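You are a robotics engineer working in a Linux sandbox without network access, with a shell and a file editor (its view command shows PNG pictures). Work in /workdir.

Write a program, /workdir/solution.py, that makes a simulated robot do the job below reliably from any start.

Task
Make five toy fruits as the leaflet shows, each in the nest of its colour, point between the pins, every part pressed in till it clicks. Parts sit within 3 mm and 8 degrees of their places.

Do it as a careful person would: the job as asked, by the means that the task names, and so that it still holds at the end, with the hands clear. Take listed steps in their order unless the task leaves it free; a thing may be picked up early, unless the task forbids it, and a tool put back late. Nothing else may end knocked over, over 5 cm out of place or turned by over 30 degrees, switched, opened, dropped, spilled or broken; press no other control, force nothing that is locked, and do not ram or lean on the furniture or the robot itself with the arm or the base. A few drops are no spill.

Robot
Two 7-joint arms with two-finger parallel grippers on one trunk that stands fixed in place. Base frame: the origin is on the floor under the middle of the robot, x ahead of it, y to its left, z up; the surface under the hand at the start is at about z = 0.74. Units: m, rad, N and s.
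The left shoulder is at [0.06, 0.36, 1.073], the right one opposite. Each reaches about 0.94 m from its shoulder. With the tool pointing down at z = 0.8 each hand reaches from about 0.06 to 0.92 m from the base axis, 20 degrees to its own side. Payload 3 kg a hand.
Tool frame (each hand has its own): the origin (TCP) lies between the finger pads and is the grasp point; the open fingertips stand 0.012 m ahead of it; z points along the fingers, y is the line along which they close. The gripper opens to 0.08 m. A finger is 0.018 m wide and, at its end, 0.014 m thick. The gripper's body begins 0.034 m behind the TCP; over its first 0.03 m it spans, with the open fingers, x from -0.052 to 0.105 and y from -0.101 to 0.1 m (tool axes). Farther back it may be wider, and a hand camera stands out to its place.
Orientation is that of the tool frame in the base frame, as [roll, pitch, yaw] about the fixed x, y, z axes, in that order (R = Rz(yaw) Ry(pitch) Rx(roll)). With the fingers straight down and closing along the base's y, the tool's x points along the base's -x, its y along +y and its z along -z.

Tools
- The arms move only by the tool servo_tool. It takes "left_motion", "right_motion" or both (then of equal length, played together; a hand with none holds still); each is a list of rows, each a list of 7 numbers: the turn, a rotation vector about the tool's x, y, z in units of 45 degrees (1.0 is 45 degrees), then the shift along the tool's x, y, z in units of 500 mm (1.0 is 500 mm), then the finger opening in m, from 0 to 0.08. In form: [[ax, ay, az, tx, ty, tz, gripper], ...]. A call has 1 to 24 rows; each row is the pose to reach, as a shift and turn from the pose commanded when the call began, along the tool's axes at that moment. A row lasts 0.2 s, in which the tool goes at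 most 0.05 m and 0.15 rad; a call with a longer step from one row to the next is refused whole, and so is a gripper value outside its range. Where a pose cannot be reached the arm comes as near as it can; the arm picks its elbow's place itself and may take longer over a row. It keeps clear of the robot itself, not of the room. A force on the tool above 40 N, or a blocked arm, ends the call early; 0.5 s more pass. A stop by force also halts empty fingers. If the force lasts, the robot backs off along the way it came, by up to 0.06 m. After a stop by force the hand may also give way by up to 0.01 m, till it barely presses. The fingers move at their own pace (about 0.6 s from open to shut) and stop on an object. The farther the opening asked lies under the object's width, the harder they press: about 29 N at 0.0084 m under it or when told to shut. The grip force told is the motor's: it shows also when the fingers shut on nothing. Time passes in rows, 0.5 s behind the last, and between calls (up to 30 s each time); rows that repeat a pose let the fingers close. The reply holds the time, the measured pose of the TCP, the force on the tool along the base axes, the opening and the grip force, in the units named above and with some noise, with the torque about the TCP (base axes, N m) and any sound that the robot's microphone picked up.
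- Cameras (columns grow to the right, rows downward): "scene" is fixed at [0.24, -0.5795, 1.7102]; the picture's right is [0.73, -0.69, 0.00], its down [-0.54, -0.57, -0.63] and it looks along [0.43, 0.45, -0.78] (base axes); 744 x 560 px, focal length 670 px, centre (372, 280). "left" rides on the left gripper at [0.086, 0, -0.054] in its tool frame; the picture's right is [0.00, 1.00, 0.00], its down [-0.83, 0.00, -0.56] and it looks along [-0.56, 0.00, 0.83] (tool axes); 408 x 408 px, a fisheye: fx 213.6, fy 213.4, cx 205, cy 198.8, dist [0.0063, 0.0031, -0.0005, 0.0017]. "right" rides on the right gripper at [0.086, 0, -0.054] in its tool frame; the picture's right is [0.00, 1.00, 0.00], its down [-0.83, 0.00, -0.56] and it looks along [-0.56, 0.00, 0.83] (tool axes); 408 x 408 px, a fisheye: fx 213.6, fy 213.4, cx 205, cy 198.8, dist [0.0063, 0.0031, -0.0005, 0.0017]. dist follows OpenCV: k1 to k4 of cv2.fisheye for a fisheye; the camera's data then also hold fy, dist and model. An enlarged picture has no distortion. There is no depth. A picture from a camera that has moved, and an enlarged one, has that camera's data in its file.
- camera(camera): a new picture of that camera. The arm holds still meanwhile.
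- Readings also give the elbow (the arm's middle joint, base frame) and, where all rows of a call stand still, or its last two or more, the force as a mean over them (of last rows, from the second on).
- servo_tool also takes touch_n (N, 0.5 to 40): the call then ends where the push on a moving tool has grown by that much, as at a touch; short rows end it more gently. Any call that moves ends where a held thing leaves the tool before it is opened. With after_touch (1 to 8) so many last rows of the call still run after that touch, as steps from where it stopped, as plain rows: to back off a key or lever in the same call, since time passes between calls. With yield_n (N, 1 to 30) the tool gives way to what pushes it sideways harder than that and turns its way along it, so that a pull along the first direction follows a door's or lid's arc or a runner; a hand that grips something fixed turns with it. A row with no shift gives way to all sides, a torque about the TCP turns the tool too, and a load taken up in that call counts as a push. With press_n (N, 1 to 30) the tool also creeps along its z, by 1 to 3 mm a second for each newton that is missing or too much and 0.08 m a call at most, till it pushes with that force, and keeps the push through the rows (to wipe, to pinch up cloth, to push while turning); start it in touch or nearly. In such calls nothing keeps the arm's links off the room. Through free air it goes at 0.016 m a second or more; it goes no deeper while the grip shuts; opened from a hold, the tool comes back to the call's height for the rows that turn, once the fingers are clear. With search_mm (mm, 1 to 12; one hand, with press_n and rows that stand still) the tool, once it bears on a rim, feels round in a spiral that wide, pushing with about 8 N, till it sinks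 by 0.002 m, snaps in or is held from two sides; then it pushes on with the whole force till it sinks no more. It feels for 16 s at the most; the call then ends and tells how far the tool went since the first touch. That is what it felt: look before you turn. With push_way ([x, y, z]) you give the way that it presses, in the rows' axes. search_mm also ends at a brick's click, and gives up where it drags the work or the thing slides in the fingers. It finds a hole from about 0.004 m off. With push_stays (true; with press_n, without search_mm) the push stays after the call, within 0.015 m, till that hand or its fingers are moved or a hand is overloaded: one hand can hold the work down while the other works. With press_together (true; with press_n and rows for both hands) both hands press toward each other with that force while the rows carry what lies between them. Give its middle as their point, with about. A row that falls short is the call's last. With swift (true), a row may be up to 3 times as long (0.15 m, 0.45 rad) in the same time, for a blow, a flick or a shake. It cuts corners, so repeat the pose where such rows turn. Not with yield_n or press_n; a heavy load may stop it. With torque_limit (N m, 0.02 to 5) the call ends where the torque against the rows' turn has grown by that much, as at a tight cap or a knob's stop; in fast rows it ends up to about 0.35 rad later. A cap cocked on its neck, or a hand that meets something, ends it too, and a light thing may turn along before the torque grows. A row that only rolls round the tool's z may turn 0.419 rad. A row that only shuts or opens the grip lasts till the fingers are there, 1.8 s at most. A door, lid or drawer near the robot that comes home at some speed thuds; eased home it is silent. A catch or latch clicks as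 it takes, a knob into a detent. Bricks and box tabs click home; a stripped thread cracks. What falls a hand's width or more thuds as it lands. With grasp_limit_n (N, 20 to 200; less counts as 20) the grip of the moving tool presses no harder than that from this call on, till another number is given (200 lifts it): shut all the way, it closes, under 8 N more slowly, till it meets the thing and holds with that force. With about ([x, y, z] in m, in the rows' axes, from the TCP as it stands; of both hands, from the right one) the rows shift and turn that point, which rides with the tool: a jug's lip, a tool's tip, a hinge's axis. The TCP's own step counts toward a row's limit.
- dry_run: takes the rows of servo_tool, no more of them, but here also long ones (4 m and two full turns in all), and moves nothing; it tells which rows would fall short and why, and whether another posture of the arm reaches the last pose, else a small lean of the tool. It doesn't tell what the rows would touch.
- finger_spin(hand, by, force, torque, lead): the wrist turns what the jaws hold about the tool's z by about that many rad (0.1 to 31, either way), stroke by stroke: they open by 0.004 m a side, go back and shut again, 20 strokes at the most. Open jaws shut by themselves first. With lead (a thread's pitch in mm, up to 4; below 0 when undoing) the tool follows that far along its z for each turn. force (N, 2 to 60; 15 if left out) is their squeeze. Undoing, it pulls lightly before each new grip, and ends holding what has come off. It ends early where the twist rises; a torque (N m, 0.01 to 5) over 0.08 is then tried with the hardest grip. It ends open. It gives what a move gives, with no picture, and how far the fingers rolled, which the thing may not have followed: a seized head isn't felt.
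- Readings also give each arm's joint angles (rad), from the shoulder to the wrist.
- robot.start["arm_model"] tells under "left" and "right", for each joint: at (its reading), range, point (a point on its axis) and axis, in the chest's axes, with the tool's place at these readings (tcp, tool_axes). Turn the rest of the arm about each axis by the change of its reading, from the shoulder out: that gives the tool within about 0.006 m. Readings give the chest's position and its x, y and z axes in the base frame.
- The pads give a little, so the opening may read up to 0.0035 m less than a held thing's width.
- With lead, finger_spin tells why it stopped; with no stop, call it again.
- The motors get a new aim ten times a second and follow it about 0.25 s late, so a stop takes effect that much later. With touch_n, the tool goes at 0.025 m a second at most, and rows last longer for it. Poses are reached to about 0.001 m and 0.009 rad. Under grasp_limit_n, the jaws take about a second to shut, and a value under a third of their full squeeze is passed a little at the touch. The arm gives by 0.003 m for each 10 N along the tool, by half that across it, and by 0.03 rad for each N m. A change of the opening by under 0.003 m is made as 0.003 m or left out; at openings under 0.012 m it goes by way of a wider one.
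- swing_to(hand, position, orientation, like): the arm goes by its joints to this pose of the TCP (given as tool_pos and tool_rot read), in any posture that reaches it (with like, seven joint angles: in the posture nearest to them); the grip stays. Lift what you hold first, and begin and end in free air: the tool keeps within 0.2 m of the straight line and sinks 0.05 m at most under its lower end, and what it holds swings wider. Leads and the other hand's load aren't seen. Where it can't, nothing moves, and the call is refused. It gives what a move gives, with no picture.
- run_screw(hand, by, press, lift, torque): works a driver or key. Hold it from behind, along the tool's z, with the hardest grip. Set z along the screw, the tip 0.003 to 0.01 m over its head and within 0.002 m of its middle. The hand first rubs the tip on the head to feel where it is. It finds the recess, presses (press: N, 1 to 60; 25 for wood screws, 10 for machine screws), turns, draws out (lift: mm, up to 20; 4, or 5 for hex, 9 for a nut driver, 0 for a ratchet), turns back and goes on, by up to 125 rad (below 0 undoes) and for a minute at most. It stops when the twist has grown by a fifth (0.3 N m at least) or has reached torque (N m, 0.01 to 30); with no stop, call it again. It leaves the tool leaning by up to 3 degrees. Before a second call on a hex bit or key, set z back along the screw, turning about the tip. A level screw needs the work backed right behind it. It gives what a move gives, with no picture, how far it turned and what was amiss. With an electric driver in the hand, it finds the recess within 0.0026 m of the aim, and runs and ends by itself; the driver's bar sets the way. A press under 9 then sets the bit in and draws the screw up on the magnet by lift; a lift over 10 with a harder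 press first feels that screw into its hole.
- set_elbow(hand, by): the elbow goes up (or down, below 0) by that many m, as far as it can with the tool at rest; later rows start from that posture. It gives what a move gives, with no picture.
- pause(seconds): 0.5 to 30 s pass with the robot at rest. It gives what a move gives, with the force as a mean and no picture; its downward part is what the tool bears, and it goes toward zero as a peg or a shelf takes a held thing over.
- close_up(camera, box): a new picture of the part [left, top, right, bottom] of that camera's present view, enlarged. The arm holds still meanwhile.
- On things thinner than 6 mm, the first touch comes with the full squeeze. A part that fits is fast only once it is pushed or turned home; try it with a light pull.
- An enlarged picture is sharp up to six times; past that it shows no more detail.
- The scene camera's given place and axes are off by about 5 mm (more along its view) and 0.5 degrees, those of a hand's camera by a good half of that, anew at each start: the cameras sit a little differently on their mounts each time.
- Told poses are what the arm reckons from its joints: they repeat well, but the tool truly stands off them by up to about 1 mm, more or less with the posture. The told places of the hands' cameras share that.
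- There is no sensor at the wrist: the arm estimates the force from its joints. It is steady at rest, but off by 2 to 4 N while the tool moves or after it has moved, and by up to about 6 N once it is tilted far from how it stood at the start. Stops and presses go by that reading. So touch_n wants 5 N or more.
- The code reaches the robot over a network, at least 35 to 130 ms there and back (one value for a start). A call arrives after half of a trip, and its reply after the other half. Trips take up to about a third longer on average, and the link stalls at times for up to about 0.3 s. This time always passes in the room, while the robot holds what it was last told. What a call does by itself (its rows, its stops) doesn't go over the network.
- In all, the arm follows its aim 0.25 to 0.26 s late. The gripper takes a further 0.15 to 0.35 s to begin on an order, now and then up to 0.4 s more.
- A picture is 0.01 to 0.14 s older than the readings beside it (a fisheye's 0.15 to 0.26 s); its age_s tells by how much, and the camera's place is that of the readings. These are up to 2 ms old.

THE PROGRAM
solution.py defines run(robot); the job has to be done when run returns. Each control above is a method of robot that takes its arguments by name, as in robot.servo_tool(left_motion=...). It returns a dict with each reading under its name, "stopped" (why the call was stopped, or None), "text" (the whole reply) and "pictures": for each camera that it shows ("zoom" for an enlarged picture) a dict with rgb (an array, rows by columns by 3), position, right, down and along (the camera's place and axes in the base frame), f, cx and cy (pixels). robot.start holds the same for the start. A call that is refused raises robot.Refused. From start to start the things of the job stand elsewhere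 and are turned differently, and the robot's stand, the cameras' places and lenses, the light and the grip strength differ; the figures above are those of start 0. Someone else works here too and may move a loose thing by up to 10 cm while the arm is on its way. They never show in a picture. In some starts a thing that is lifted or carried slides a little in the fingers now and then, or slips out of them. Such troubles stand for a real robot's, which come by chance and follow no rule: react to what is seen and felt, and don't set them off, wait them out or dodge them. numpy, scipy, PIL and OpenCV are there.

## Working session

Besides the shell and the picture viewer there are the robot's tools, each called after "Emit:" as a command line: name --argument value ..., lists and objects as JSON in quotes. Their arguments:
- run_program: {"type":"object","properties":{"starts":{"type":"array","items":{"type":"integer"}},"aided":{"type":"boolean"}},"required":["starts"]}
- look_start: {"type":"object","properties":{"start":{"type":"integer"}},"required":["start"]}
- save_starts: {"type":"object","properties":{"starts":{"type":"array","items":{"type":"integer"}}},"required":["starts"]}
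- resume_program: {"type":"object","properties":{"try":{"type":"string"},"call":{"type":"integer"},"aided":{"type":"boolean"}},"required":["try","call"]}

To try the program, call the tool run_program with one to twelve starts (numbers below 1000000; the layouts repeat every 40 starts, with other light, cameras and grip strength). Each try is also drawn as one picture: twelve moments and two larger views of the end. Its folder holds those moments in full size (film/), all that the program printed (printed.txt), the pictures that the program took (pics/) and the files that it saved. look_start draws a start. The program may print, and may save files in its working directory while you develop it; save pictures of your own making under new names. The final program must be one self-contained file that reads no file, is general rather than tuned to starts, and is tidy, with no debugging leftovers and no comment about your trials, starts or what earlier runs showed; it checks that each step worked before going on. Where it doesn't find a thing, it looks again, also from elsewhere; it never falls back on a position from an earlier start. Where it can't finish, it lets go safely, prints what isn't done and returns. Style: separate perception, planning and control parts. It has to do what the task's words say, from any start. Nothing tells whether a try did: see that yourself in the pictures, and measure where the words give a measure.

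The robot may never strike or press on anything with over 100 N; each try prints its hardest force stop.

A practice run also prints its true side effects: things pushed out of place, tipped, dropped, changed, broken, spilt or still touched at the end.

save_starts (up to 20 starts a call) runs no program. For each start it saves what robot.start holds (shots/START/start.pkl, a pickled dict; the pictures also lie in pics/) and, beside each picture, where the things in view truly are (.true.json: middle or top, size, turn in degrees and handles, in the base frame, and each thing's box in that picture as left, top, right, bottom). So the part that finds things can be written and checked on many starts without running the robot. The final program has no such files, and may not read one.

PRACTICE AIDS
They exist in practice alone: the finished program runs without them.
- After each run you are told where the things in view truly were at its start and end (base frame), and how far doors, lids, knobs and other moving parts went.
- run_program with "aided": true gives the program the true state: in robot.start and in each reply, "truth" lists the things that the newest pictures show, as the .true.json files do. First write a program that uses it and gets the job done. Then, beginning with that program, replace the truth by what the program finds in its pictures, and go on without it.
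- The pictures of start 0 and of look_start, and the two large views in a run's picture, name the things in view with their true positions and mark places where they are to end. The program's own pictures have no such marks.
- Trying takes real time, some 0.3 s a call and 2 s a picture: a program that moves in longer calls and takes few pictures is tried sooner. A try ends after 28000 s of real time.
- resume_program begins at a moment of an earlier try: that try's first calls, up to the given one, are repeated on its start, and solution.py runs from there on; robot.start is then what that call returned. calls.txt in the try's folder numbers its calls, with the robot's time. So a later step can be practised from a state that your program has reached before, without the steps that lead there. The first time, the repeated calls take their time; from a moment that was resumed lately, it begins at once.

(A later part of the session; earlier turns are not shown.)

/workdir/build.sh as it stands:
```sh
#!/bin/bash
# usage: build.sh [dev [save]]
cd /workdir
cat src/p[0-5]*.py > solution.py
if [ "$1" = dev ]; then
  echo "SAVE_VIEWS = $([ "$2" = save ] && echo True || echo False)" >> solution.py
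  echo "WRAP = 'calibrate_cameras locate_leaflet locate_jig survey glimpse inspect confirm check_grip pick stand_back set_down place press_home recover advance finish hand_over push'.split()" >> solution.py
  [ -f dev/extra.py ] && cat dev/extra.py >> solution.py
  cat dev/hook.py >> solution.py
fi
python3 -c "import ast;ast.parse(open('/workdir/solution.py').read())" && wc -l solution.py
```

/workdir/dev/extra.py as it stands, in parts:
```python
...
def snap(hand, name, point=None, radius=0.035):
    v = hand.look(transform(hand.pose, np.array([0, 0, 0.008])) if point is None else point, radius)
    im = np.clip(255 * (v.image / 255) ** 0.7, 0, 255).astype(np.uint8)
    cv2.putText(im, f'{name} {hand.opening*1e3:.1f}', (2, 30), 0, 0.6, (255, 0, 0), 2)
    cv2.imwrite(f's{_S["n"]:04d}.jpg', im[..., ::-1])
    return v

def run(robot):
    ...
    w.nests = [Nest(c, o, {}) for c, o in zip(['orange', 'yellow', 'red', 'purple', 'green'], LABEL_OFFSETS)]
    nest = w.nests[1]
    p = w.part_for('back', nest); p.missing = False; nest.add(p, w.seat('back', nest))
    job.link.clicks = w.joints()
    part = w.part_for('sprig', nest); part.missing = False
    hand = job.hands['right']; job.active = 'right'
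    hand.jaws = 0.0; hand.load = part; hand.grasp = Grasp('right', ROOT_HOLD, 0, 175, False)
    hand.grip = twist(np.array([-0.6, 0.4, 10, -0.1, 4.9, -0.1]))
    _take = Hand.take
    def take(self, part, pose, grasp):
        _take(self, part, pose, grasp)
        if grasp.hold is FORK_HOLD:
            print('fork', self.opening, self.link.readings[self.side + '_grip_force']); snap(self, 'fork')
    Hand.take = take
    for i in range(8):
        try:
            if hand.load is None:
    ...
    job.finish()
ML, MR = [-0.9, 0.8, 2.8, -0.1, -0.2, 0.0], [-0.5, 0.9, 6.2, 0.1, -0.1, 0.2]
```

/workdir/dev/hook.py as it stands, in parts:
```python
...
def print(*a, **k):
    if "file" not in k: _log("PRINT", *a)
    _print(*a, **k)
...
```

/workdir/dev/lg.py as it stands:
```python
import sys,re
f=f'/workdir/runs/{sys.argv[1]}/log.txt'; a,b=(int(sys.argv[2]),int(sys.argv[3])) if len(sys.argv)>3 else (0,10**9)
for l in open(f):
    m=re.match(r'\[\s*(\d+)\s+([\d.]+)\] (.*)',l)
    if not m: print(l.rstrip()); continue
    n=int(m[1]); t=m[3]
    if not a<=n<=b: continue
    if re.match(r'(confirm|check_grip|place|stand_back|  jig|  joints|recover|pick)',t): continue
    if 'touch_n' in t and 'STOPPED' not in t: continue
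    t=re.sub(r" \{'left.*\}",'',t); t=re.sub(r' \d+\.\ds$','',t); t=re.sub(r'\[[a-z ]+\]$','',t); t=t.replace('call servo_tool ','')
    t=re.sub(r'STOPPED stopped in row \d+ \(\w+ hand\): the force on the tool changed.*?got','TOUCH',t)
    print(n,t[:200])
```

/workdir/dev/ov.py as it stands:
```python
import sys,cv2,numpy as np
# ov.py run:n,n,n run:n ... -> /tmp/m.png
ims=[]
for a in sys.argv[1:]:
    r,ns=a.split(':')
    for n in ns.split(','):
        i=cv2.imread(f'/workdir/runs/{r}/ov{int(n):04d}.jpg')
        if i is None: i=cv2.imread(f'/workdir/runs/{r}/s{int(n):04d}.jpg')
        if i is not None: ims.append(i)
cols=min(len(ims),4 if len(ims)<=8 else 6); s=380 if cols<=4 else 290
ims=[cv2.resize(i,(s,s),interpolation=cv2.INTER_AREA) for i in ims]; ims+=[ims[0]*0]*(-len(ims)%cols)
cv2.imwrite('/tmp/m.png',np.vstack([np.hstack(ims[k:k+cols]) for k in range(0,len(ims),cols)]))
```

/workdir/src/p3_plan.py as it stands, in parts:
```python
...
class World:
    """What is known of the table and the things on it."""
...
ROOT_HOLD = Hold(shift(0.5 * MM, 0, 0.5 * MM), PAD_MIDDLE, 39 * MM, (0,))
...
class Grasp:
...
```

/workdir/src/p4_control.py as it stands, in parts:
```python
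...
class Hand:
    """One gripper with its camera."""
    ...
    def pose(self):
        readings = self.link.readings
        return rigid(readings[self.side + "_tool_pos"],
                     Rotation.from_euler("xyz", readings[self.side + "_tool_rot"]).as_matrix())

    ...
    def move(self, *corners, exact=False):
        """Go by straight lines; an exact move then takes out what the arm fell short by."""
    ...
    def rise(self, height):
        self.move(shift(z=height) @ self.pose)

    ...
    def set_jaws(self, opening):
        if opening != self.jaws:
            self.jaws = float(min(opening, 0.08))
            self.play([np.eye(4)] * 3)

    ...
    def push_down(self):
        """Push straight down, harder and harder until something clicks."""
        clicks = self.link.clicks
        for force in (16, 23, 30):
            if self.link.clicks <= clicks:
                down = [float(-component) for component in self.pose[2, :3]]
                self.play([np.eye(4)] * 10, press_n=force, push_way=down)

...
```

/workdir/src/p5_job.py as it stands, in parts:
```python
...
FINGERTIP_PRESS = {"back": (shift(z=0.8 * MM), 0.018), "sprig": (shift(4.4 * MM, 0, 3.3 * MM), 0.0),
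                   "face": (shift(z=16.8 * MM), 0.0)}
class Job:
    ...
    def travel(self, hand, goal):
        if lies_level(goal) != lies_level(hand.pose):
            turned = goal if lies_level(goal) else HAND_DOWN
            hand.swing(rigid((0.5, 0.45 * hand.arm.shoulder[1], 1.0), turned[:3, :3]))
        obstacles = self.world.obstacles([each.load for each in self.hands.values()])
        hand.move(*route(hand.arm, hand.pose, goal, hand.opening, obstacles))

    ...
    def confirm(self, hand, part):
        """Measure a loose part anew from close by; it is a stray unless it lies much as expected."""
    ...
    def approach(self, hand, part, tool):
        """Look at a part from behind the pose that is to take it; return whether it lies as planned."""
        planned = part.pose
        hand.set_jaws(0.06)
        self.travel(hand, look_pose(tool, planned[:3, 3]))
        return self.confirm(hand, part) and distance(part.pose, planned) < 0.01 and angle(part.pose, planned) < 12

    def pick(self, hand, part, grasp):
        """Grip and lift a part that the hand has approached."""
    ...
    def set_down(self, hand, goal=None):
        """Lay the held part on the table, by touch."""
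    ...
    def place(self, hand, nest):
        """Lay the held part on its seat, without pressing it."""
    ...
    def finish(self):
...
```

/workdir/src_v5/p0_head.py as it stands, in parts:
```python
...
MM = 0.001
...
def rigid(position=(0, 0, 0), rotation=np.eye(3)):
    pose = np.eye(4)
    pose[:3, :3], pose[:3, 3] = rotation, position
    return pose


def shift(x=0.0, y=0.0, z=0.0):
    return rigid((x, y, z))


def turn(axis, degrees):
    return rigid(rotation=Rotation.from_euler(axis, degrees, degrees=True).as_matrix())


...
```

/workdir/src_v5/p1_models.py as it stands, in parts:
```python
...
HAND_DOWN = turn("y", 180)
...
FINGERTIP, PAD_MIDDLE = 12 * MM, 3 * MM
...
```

```bash
cd /workdir; python3 dev/lg.py 061_start80 | grep -v swing | cut -c1-200; ls runs/061_start80/s0*.jpg; python3 dev/ov.py 061_start80:$(ls runs/061_start80/s0*.jpg | sed 's/.*s0*\([0-9]*\).jpg/\1/' | tr '\n' ',' | sed 's/,$//')
```

```text
0 hand_over right
8   find1 sprig leaf q0.83 (578.0,-0.9,889.6) h-179.9 l90.1 
8   find1 sprig leaf q0.78 (578.2,-0.5,889.3) h-178.4 l91.8 
8   slide d[ 1.7 -0.2 -1. ] r[ 0. -0. -0.] 0.036
13    {} STOPPED stopped in row 3 (left hand): the held thing left the tool; the commanded pose is now the measured one [] [-1.7, 1.7, -1.5] [0.5762, 0.0022, 0.8896] 0.0177
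13 PRINT fork 0.0177 32.6
21 set_down left
27    {'touch_n': 6} TOUCH [] [-2.1, 2.3, -2.0] [0.5832, -0.0347, 0.7524] 0.0173
31   find1 sprig leaf q0.00 (580.0,-34.0,743.3) h0.0 l0.0 
31 PRINT result (580.0,-34.0,743.3) h0.0 l0.0 True
32 hand_over left
40   find1 sprig leaf q0.64 (578.8,0.2,890.9) h-1.0 l90.1 
40   find1 sprig leaf q0.88 (578.4,-0.0,891.3) h76.4 l85.1 
40   slide d[-1.3 -0.   0.8] r[-1.5 -5.1  3.4] 0.0166
52 set_down right
57    {'touch_n': 6} TOUCH [] [-2.5, 1.3, -0.7] [0.5705, -0.0344, 0.7521] 0.0379
61   find1 sprig leaf q0.92 (572.0,-32.1,742.4) h10.3 l173.4 
67   find1 sprig leaf q0.81 (572.4,-32.1,742.3) h10.1 l173.1 
70    {'touch_n': 7} TOUCH [] [-2.3, 0.9, 0.8] [0.569, -0.033, 0.7544] 0.042
72   grip d[ 0.1  0.3 12.6] r[ 15.6   0.1 179.3] 0.0364
72 hand_over left
80   find1 sprig leaf q0.64 (579.6,0.2,889.4) h2.7 l90.3 
80   find1 sprig leaf q0.84 (579.4,0.3,889.7) h-15.7 l88.5 
80   slide d[-0.1  0.1 -0.4] r[-1.5 -1.6  0.1] 0.0364
83    {} STOPPED stopped in row 3 (right hand): the held thing left the tool; the commanded pose is now the measured one [] [-0.5, 0.1, 1.5] [0.5791, -0.0032, 0.8873] 0.0187
83 PRINT fork 0.0187 38.3
91 set_down right
97    {'touch_n': 6} TOUCH [] [0.4, -0.7, 0.3] [0.5824, -0.0343, 0.7521] 0.0186
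101   find1 sprig leaf q0.87 (579.4,-35.5,743.0) h-0.8 l4.4 
101 PRINT result (579.4,-35.5,743.0) h-0.8 l4.4 False
104   find1 sprig leaf q0.93 (579.7,-34.6,743.3) h-1.2 l5.3 
109    {'touch_n': 7} TOUCH [] [-1.0, 2.4, -0.7] [0.5763, -0.0339, 0.7545] 0.0426
111   grip d[-0.6  0.6 11.7] r[178.5  -0.   23.4] 0.0362
111 hand_over right
119   find1 sprig leaf q0.84 (579.8,-0.0,889.4) h179.9 l90.0 
119   find1 sprig leaf q0.87 (579.5,-0.4,889.4) h-179.9 l88.7 
119   slide d[ 0.2  0.3 -0.4] r[-0. -0. -0.] 0.0362
124    {} STOPPED stopped in row 2 (left hand): the held thing left the tool; the commanded pose is now the measured one [] [-5.0, 0.8, -1.4] [0.5779, 0.0035, 0.889] 0.0187
124 PRINT fork 0.0187 38.7
132 set_down left
138    {'touch_n': 6} TOUCH [] [-2.4, 1.8, -1.2] [0.5822, -0.0351, 0.7525] 0.0186
142   find1 sprig leaf q0.86 (579.3,-33.4,743.3) h1.5 l174.2 
142 PRINT result (579.3,-33.4,743.3) h1.5 l174.2 False
148   find1 sprig leaf q0.88 (578.6,-34.5,742.3) h1.9 l173.2 
153    {'touch_n': 7} TOUCH [] [0.2, -1.8, -0.7] [0.5757, -0.0345, 0.7543] 0.042
154    {} STOPPED stopped in row 3 (right hand): the held thing left the tool; the commanded pose is now the measured one [] [-0.6, -1.1, 2.2] [0.5755, -0.0326, 0.7579] 0.0
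155 PRINT the fingers missed the sprig
156    call pause {'seconds': 1.5}  [] [-0.1, -1.9, 1.8] [0.5761, -0.0332, 0.7573] 0.0464
162   find1 sprig leaf q0.81 (578.1,-43.9,742.3) h16.5 l172.9 
167   grip d[ 1.3  0.5 12. ] r[ 15.6  -0.1 179.2] 0.0362
167 hand_over left
175   find1 sprig leaf q0.63 (579.7,0.3,888.5) h-1.1 l89.9 
175   find1 sprig leaf q0.83 (579.5,0.7,889.4) h-23.5 l87.9 
175   slide d[ 0.1  0.2 -0.2] r[-1.  -2.  -0.2] 0.0362
180    {} STOPPED stopped in row 3 (right hand): the held thing left the tool; the commanded pose is now the measured one [] [-2.3, -0.4, 2.7] [0.5792, -0.0021, 0.8875] 0.0187
180 PRINT fork 0.0187 37.6
188 set_down right
194    {'touch_n': 6} TOUCH [] [-0.4, 0.2, 0.7] [0.5826, -0.0348, 0.7522] 0.0186
198   find1 sprig leaf q0.85 (579.9,-35.0,742.9) h1.7 l4.3 
198 PRINT result (579.9,-35.0,742.9) h1.7 l4.3 False
205   find1 sprig leaf q0.92 (580.6,-34.1,743.3) h1.2 l5.4 
208    {'touch_n': 7} TOUCH [] [-3.6, 0.7, 1.1] [0.5772, -0.0346, 0.7545] 0.042
210   grip d[-0.8 -0.4 11.7] r[178.2  -0.6  23.8] 0.036
210 hand_over left
218   find1 sprig leaf q0.89 (579.7,-0.5,890.1) h-178.5 l89.9 
218   find1 sprig leaf q0.88 (579.6,-0.1,890.4) h171.9 l90.6 
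218   slide d[ 0.5 -0.4 -0. ] r[ 0. -0.  0.] 0.036
223    {} STOPPED stopped in row 3 (right hand): the held thing left the tool; the commanded pose is now the measured one [] [-2.9, -0.1, -0.9] [0.5792, -0.0029, 0.8916] 0.0187
223 PRINT fork 0.0187 36.6
231 set_down right
236    {'touch_n': 6} TOUCH [] [-1.9, -0.4, -0.5] [0.5814, -0.0333, 0.7526] 0.0187
240   find1 sprig leaf q0.92 (577.9,-34.2,743.6) h29.7 l173.3 
240 PRINT result (577.9,-34.2,743.6) h29.7 l173.3 False
243   find1 sprig leaf q0.76 (578.3,-35.4,742.1) h29.9 l173.3 
248    {'touch_n': 7} TOUCH [] [-0.8, -1.1, 0.9] [0.575, -0.0369, 0.7544] 0.0428
250   grip d[ 0.1 -0.4 12.8] r[ -15.3   -0.1 -179.3] 0.0364
250 hand_over right
258   find1 sprig leaf q0.72 (579.8,0.8,889.9) h2.4 l89.8 
258   find1 sprig leaf q0.86 (579.6,0.5,890.4) h19.9 l88.4 
258   slide d[ 0.  -0.3 -0.2] r[ 0.6 -1.4  0.8] 0.0364
263    {} STOPPED stopped in row 1 (right hand): the held thing left the tool; the commanded pose is now the measured one ['heard: thud'] [-4.3, 0.8, -0.9] [0.5799, 0.003, 0.8891] 0.0158
264 PRINT the fingers missed the sprig
265    call pause {'seconds': 1.5}  [] [-4.3, -3.3, 14.5] [0.5798, -0.012, 0.8967] 0.0178
267    {} STOPPED stopped in row 2 (left hand): the force on the tool passed its limit at 49 N (the readings are from after the stop) (hand on the other arm); the commanded pose is now the measured on
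267 PRINT While recovering: the left arm stopped in row 2 (left hand): the force on the tool passed its limit at 49 N (the readings are from after the stop) (hand on the other arm); the commanded pose
268    call pause {'seconds': 1.5}  [] [-1.0, -1.4, 3.2] [0.5746, 0.0091, 0.9] 0.0177
270    {} STOPPED stopped in row 2 (left hand): the force on the tool passed its limit at 53 N (the readings are from after the stop) (hand on the other arm); the commanded pose is now the measured on
270 PRINT While recovering: the left arm stopped in row 2 (left hand): the force on the tool passed its limit at 53 N (the readings are from after the stop) (hand on the other arm); the commanded pose
271    call pause {'seconds': 1.5}  [] [-2.3, -1.6, 0.6] [0.5694, 0.0306, 0.9031] 0.0177
273    {} STOPPED stopped in row 2 (left hand): the force on the tool passed its limit at 55 N (the readings are from after the stop) (hand on the other arm); the commanded pose is now the measured on
273 PRINT While recovering: the left arm stopped in row 2 (left hand): the force on the tool passed its limit at 55 N (the readings are from after the stop) (hand on the other arm); the commanded pose
277    {} STOPPED stopped in row 3 (right hand): the force on the tool passed its limit at 55 N (the readings are from after the stop) (hand on the other arm); the commanded pose is now the measured o
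277 PRINT the left arm stopped in row 3 (right hand): the force on the tool passed its limit at 55 N (the readings are from after the stop) (hand on the other arm); the commanded pose is now the measu
278    call pause {'seconds': 1.5}  [] [-1.4, -2.0, -0.4] [0.5633, 0.0586, 0.9251] 0.0178
283 set_down right
284 PRINT While recovering: the sprig slipped out of the fingers
285    call pause {'seconds': 1.5}  [] [-1.7, -2.0, 0.8] [0.5633, 0.0581, 0.9746] 0.0
286 finish
286 PRINT Not done: orange back, orange sprig, orange face, yellow sprig, yellow face, red back, red sprig, red face, purple back, purple sprig, purple face, green back, green sprig, green face
288 END cpu 5.773267246
runs/061_start80/s0014.jpg
runs/061_start80/s0084.jpg
runs/061_start80/s0125.jpg
runs/061_start80/s0181.jpg
runs/061_start80/s0224.jpg[ WARN:0@0.008] global loadsave.cpp:275 findDecoder imread_('/workdir/runs/061_start80/ov0014.jpg'): can't open/read file: check file path/integrity
[ WARN:0@0.010] global loadsave.cpp:275 findDecoder imread_('/workdir/runs/061_start80/ov0084.jpg'): can't open/read file: check file path/integrity
[ WARN:0@0.011] global loadsave.cpp:275 findDecoder imread_('/workdir/runs/061_start80/ov0125.jpg'): can't open/read file: check file path/integrity
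[ WARN:0@0.012] global loadsave.cpp:275 findDecoder imread_('/workdir/runs/061_start80/ov0181.jpg'): can't open/read file: check file path/integrity
[ WARN:0@0.014] global loadsave.cpp:275 findDecoder imread_('/workdir/runs/061_start80/ov0224.jpg'): can't open/read file: check file path/integrity
```

View /tmp/m.png

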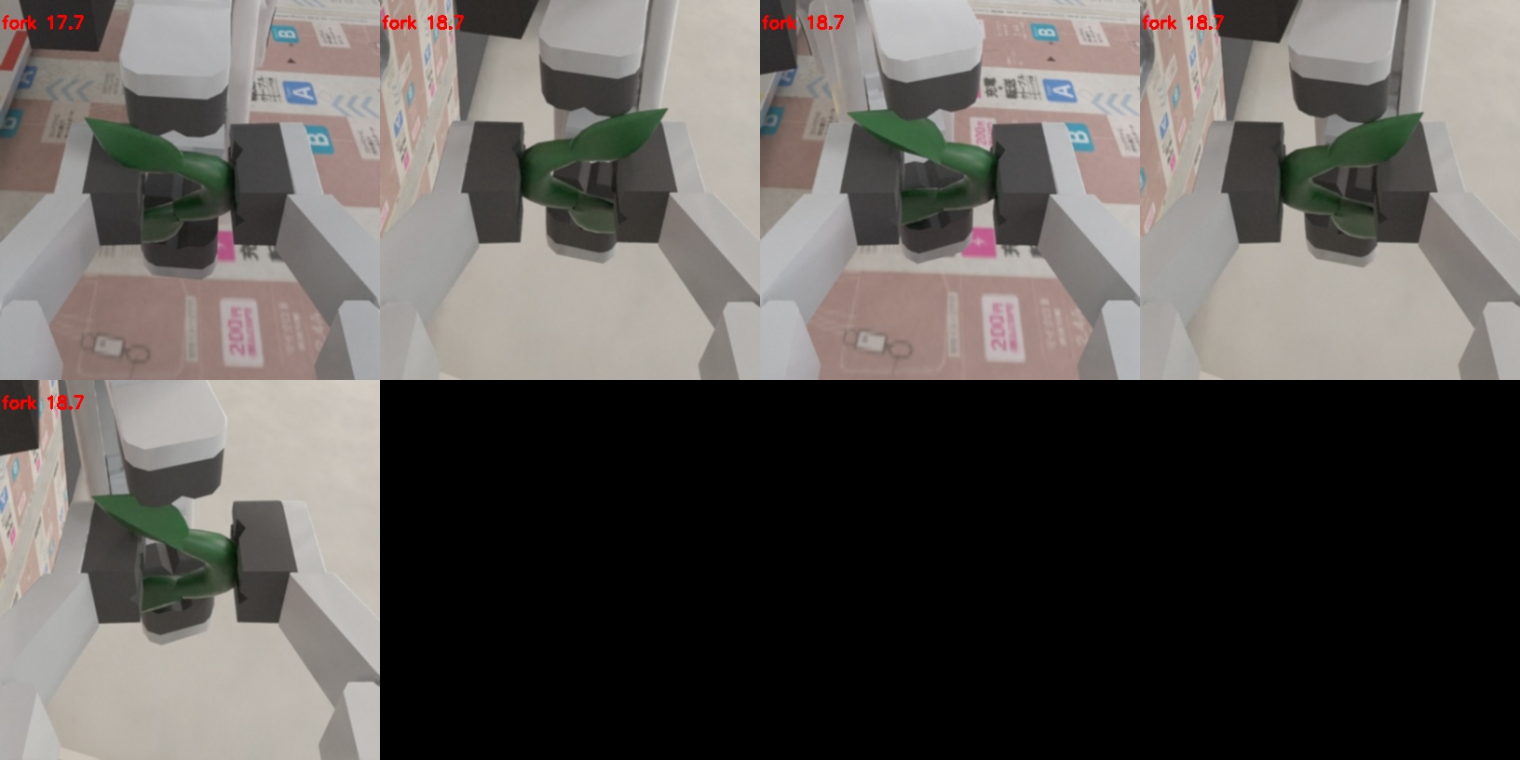

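```bash
cd /workdir && python3 - <<'EOF'
s=open('/workdir/dev/x_fork.py').read()
i=s.index("    _take = Hand.take"); j=s.index("ML, MR =")
s=s[:i]+'''    _seat = World.seat
    def seat(self, kind, nest):
        p = _seat(self, kind, nest)
        return p @ turn('x', 180) if kind == 'sprig' else p
    job.set_down(hand, shift(0.55, -0.1, 0.7433) @ turn('x', 180))
    World.seat = seat
    floor = 0.74
    g = Grasp('right', ROOT_HOLD, 0, 170, True)
    job.approach(hand, part, g.tool(part.pose)); job.pick(hand, part, g)
    job.place(hand, nest)
    snap(hand, 'placed', part.pose[:3, 3])
    tool = rigid((_seat(w, 'sprig', nest) @ FINGERTIP_PRESS['sprig'][0])[:3, 3]) @ HAND_DOWN @ shift(z=-FINGERTIP)
    hand.set_jaws(0.0)
    job.travel(hand, shift(z=0.03) @ tool)
    hand.move(shift(z=4 * MM) @ tool, exact=True)
    hand.push_down()
    hand.rise(0.035); hand.set_jaws(0.06)
    job.confirm(hand, part)
    snap(hand, 'pressed', part.pose[:3, 3])
    print('clicks', job.new_joints)
    job.finish()
'''+s[j:]
open('/workdir/dev/extra.py','w').write(s)
EOF
./build.sh dev
```

```text
2007 solution.py
```

Emit:
resume_program --try "060_start80" --call 890

```text
start 80: the program ran to its end; ended at 1439 s after 19 calls; force stops 1, the hardest at 42 N; side effects: none; picture: runs/062_start80/film.png
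truly, at the start (base frame, m): orange back shell middle [0.614, 0.143, 0.752], turned -50.0 degrees; dark leaf sprig middle [0.813, -0.034, 0.758], turned -76.0 degrees; orange face shell middle [0.836, -0.474, 0.768], turned -118.0 degrees; yellow back shell middle [0.747, 0.11, 0.752], turned -90.0 degrees; dark leaf sprig middle [0.823, -0.094, 0.758], turned -87.0 degrees; yellow face shell middle [0.895, -0.51, 0.768], turned -63.0 degrees; red back shell middle [0.633, 0.086, 0.752], turned -5.0 degrees; dark leaf sprig middle [0.834, -0.156, 0.758], turned -78.0 degrees; red face shell middle [0.774, -0.461, 0.768], turned -88.0 degrees; purple back shell middle [0.719, 0.169, 0.752], turned 85.0 degrees; dark leaf sprig middle [0.844, -0.218, 0.758], turned -72.0 degrees; purple face shell middle [0.775, -0.529, 0.768], turned -148.0 degrees; green back shell middle [0.68, 0.123, 0.752], turned -135.0 degrees; dark leaf sprig middle [0.854, -0.278, 0.758], turned -83.0 degrees; green face shell middle [0.839, -0.537, 0.768], turned -83.0 degrees; sprig rest middle [0.833, -0.156, 0.748], turned -80.0 degrees
truly, at the end (base frame, m): orange back shell middle [0.728, -0.06, 0.762], turned -92.0 degrees; dark leaf sprig middle [0.705, -0.06, 0.771], turned -91.0 degrees; orange face shell middle [0.728, -0.06, 0.78], turned -91.0 degrees; yellow back shell middle [0.728, -0.122, 0.762], turned -89.0 degrees; dark leaf sprig middle [0.546, -0.096, 0.742], turned 72.0 degrees; yellow face shell middle [0.895, -0.51, 0.768], turned -63.0 degrees; red back shell middle [0.728, -0.184, 0.762], turned -92.0 degrees; dark leaf sprig middle [0.834, -0.156, 0.758], turned -78.0 degrees; red face shell middle [0.774, -0.461, 0.768], turned -88.0 degrees; purple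 back shell middle [0.728, -0.246, 0.762], turned -91.0 degrees; dark leaf sprig middle [0.844, -0.218, 0.758], turned -72.0 degrees; purple face shell middle [0.775, -0.529, 0.768], turned -148.0 degrees; green back shell middle [0.728, -0.308, 0.762], turned -91.0 degrees; dark leaf sprig middle [0.854, -0.278, 0.758], turned -83.0 degrees; green face shell middle [0.839, -0.537, 0.768], turned -83.0 degrees; small steel tray middle [0.676, 0.125, 0.747], turned 15.0 degrees
Traceback (most recent call last):
  File "solution.py", line 2003, in run
    _run(robot)
    ~~~~^^^^^^^
  File "solution.py", line 1873, in run
    job.approach(hand, part, g.tool(part.pose)); job.pick(hand, part, g)
                                                 ~~~~~~~~^^^^^^^^^^^^^^^
  File "solution.py", line 1992, in g
    r = f(self, *a, **k)
  File "solution.py", line 1593, in pick
    hand.take(part, part.pose, grasp)
    ~~~~~~~~~^^^^^^^^^^^^^^^^^^^^^^^^
  File "solution.py", line 1301, in take
    raise Trouble(f"the fingers missed the {part}")
<run_path>.Trouble: the fingers missed the sprig

calls 19 time 1439.4 elbow -0.366 2
```

```bash
cd /workdir && ls && wc -l src/*.py && cat build.sh && cat src/p0*.py src/p1*.py
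```

```text
build.sh
dev
pics
runs
shots
solution.py
src
src_v2
src_v3
src_v4
src_v5
start0
   88 src/p0_head.py
   87 src/p1_models.py
  413 src/p2_vision.py
  585 src/p3_plan.py
  176 src/p4_control.py
  481 src/p5_job.py
 1830 total
#!/bin/bash
# usage: build.sh [dev [save]]
cd /workdir
cat src/p[0-5]*.py > solution.py
if [ "$1" = dev ]; then
  echo "SAVE_VIEWS = $([ "$2" = save ] && echo True || echo False)" >> solution.py
  echo "WRAP = 'calibrate_cameras locate_leaflet locate_jig survey glimpse inspect confirm check_grip pick stand_back set_down place press_home recover advance finish hand_over push'.split()" >> solution.py
  [ -f dev/extra.py ] && cat dev/extra.py >> solution.py
  cat dev/hook.py >> solution.py
fi
python3 -c "import ast;ast.parse(open('/workdir/solution.py').read())" && wc -l solution.py
"""Assemble five toy fruits (back shell, leaf sprig, face shell) in the nests of a jig.

The file has three parts. Perception fits shape models to the pictures of the hand
cameras, planning chooses arms and grasps, and control carries the steps out and checks
them. Poses are 4 x 4 matrices in the base frame; lengths are in m, angles in degrees.
"""
import copy
import itertools
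from collections import Counter
from dataclasses import dataclass, field

import cv2
import numpy as np
from scipy.ndimage import gaussian_filter1d
from scipy.optimize import linear_sum_assignment
from scipy.signal import lfilter
from scipy.spatial import cKDTree
from scipy.spatial.transform import Rotation

MM = 0.001


# ---------------------------------------------------------------------------------------
# Geometry
# ---------------------------------------------------------------------------------------

def rigid(position=(0, 0, 0), rotation=np.eye(3)):
    pose = np.eye(4)
    pose[:3, :3], pose[:3, 3] = rotation, position
    return pose


def shift(x=0.0, y=0.0, z=0.0):
    return rigid((x, y, z))


def turn(axis, degrees):
    return rigid(rotation=Rotation.from_euler(axis, degrees, degrees=True).as_matrix())


def twist(six):
    """The pose for a shift in mm followed by a rotation vector in degrees."""
    return rigid(six[:3] * MM, cv2.Rodrigues(np.radians(six[3:]))[0])


def inverse(pose):
    return rigid(-pose[:3, 3] @ pose[:3, :3], pose[:3, :3].T)


def transform(pose, points):
    return points @ pose[:3, :3].T + pose[:3, 3]


def rotation_vector(pose):
    return Rotation.from_matrix(pose[:3, :3]).as_rotvec(degrees=True)


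def distance(a, b):
    return np.linalg.norm(a[:3, 3] - b[:3, 3])


def angle(a, b):
    return np.linalg.norm(rotation_vector(inverse(a) @ b))


def heading(pose):
    return np.degrees(np.arctan2(pose[1, 0], pose[0, 0]))


def lean(pose):
    """How far the pose's z axis is off the upward vertical."""
    return np.degrees(np.arccos(np.clip(pose[2, 2], -1, 1)))


def tool_lean(tool):
    return 180 - lean(tool)


def lies_level(tool):
    return tool_lean(tool) > 65


def unit(vectors):
    return vectors / (np.linalg.norm(vectors, axis=-1, keepdims=True) + 1e-12)


def grid(*axes):
    return np.stack(np.meshgrid(*axes, indexing="ij"), -1).reshape(-1, len(axes))


# ---------------------------------------------------------------------------------------
# Shapes of the parts, the jig and the hand
#
# A part's frame has x toward the fruit's point and z up as the part lies in the finished
# fruit. A shell's origin is the middle of its round rim; a sprig's lies between its stems.
# ---------------------------------------------------------------------------------------

SHELL_RADIUS = 17.1 * MM
TABLE_Z = 0.74
LABEL_Z = TABLE_Z + 12 * MM
PART_Z = TABLE_Z + 20 * MM
WORK_X, WORK_Y = (0.3, 1.0), (-0.7, 0.5)
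LEAFLET_SIZE, LEAFLET_LEAN = (0.42, 0.3), 28.5
NEST_PITCH = 62 * MM
NEST_FROM_LABEL = shift(44.5 * MM, 0, 18 * MM)
SEAT_ON_BACK = {"sprig": shift(-20 * MM, 0, 1 * MM), "face": shift(0, 0, 1.3 * MM)}

HAND_DOWN = turn("y", 180)
CAMERA_MOUNT = shift(0.086, 0, -0.054) @ turn("y", -34.2) @ turn("z", 90)
FINGERTIP, PAD_MIDDLE = 12 * MM, 3 * MM


def shell_points(hollow_up):
    """Surface points of a half shell: a sphere drawn out to a point, with two notches."""
    def profile(azimuth):
        cone = np.arccos(17 / 23.8)
        flank = 17 / np.cos(np.clip(cone - np.abs(azimuth), 0, None))
        return np.minimum(flank, 23.2)

    along, around = grid(np.radians(np.arange(0, 180.1, 0.75)),
                         np.radians(np.arange(0, 180.1, 1.0))).T
    rim = np.c_[np.cos(along), np.sin(along)] * profile(along)[:, None]
    points = np.c_[rim[:, 0], rim[:, 1] * np.cos(around), rim[:, 1] * np.sin(around)]
    edge = points[points[:, 2] < 1e-6]
    rings = [edge * (1 - inset / 17) for inset in np.linspace(0, 2, 7)]
    if hollow_up:
        points[:, 2] = np.minimum(points[:, 2], 15.7)
        rings += [edge * (1 - inset / 17) - [0, 0, lip]
                  for inset, lip in grid([0.8, 1.4, 2.0], [0.4, 0.8])]
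    else:
        groove = 0.64 * np.exp(-(points[:, 1] / 1.9) ** 2) * np.clip(points[:, 2] / 5, 0, 1)
        points *= (1 - groove / 17)[:, None]
    points = np.vstack([points] + rings)

    sin, cos = np.sin(np.radians(24)), np.cos(np.radians(24))
    across = np.abs(points[:, 1]) * cos + points[:, 0] * sin
    depth = np.maximum(points[:, 2], 0) + 1e-3
    widen = np.maximum(3.4 / np.hypot(across, depth) - 1, 0) * (points[:, 0] < 0)
    points += widen[:, None] * np.c_[across * sin, across * cos * np.sign(points[:, 1]),
                                     depth * (points[:, 2] >= 0)]
    return points * [1, 1, -1 if hollow_up else 1] * SHELL_RADIUS / 17


def sprig_points():
    """Surface points of a sprig: a U-shaped stalk with a leaf at each end."""
    knots = np.array([[9.43, 0, 3.3], [9.09, 3.03, 3.22], [6.98, 5.59, 2.71], [1.79, 7.88, 2.01]])
    x, y, radius = (np.interp(np.linspace(0, 3, 60), range(4), k) for k in knots.T)
    tangent = unit(gaussian_filter1d(np.c_[x, y], 5, axis=0, order=1, mode="nearest"))
    tangent[0] = 0, 1
    ring = np.linspace(0, 2 * np.pi, 100, endpoint=False)[:, None]
    stalk = np.stack([x + radius * tangent[:, 1] * np.cos(ring),
                      y - radius * tangent[:, 0] * np.cos(ring), radius * np.sin(ring)], -1)

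    t = np.linspace(0, 1, 90)
    width = np.interp(t, np.linspace(0, 1, 8), [1.89, 3.8, 5.07, 5.46, 4.9, 3.57, 1.9, 0.15])
    root, tip = np.r_[knots[3, :2], 0], np.array([-14.33, 19.82, -0.29])
    side = unit(np.cross(tip - root, [0, 0, 1]))
    leaf = root + t[:, None] * (tip - root) + (width * np.cos(ring))[..., None] * side
    leaf[..., 2] += 5.4 * t * (1 - t) + 1.46 * np.sqrt(width / 5) * np.sin(ring)
    half = np.vstack([stalk.reshape(-1, 3), leaf.reshape(-1, 3)])
    return np.vstack([half, half * [1, -1, 1]]) * MM


def finger_clouds(opening):
    """Corner points of each finger in the tool's frame, with a margin."""
    tip = grid([-0.010, 0.010], [-0.002, 0.015], [-0.007, 0.013])
    root = grid([-0.013, 0.013], [0.015, 0.03], [-0.034])
    corners = np.vstack([tip, root]) + [0, opening / 2, 0]
    return [corners, corners * [1, -1, 1]]


def thin_out(points, spacing):
    """One point for each cell of a grid: the one that lies farthest out."""
    points = points[np.argsort(-np.linalg.norm(points, axis=1))]
    return points[np.unique(np.round(points / spacing), axis=0, return_index=True)[1]]
```

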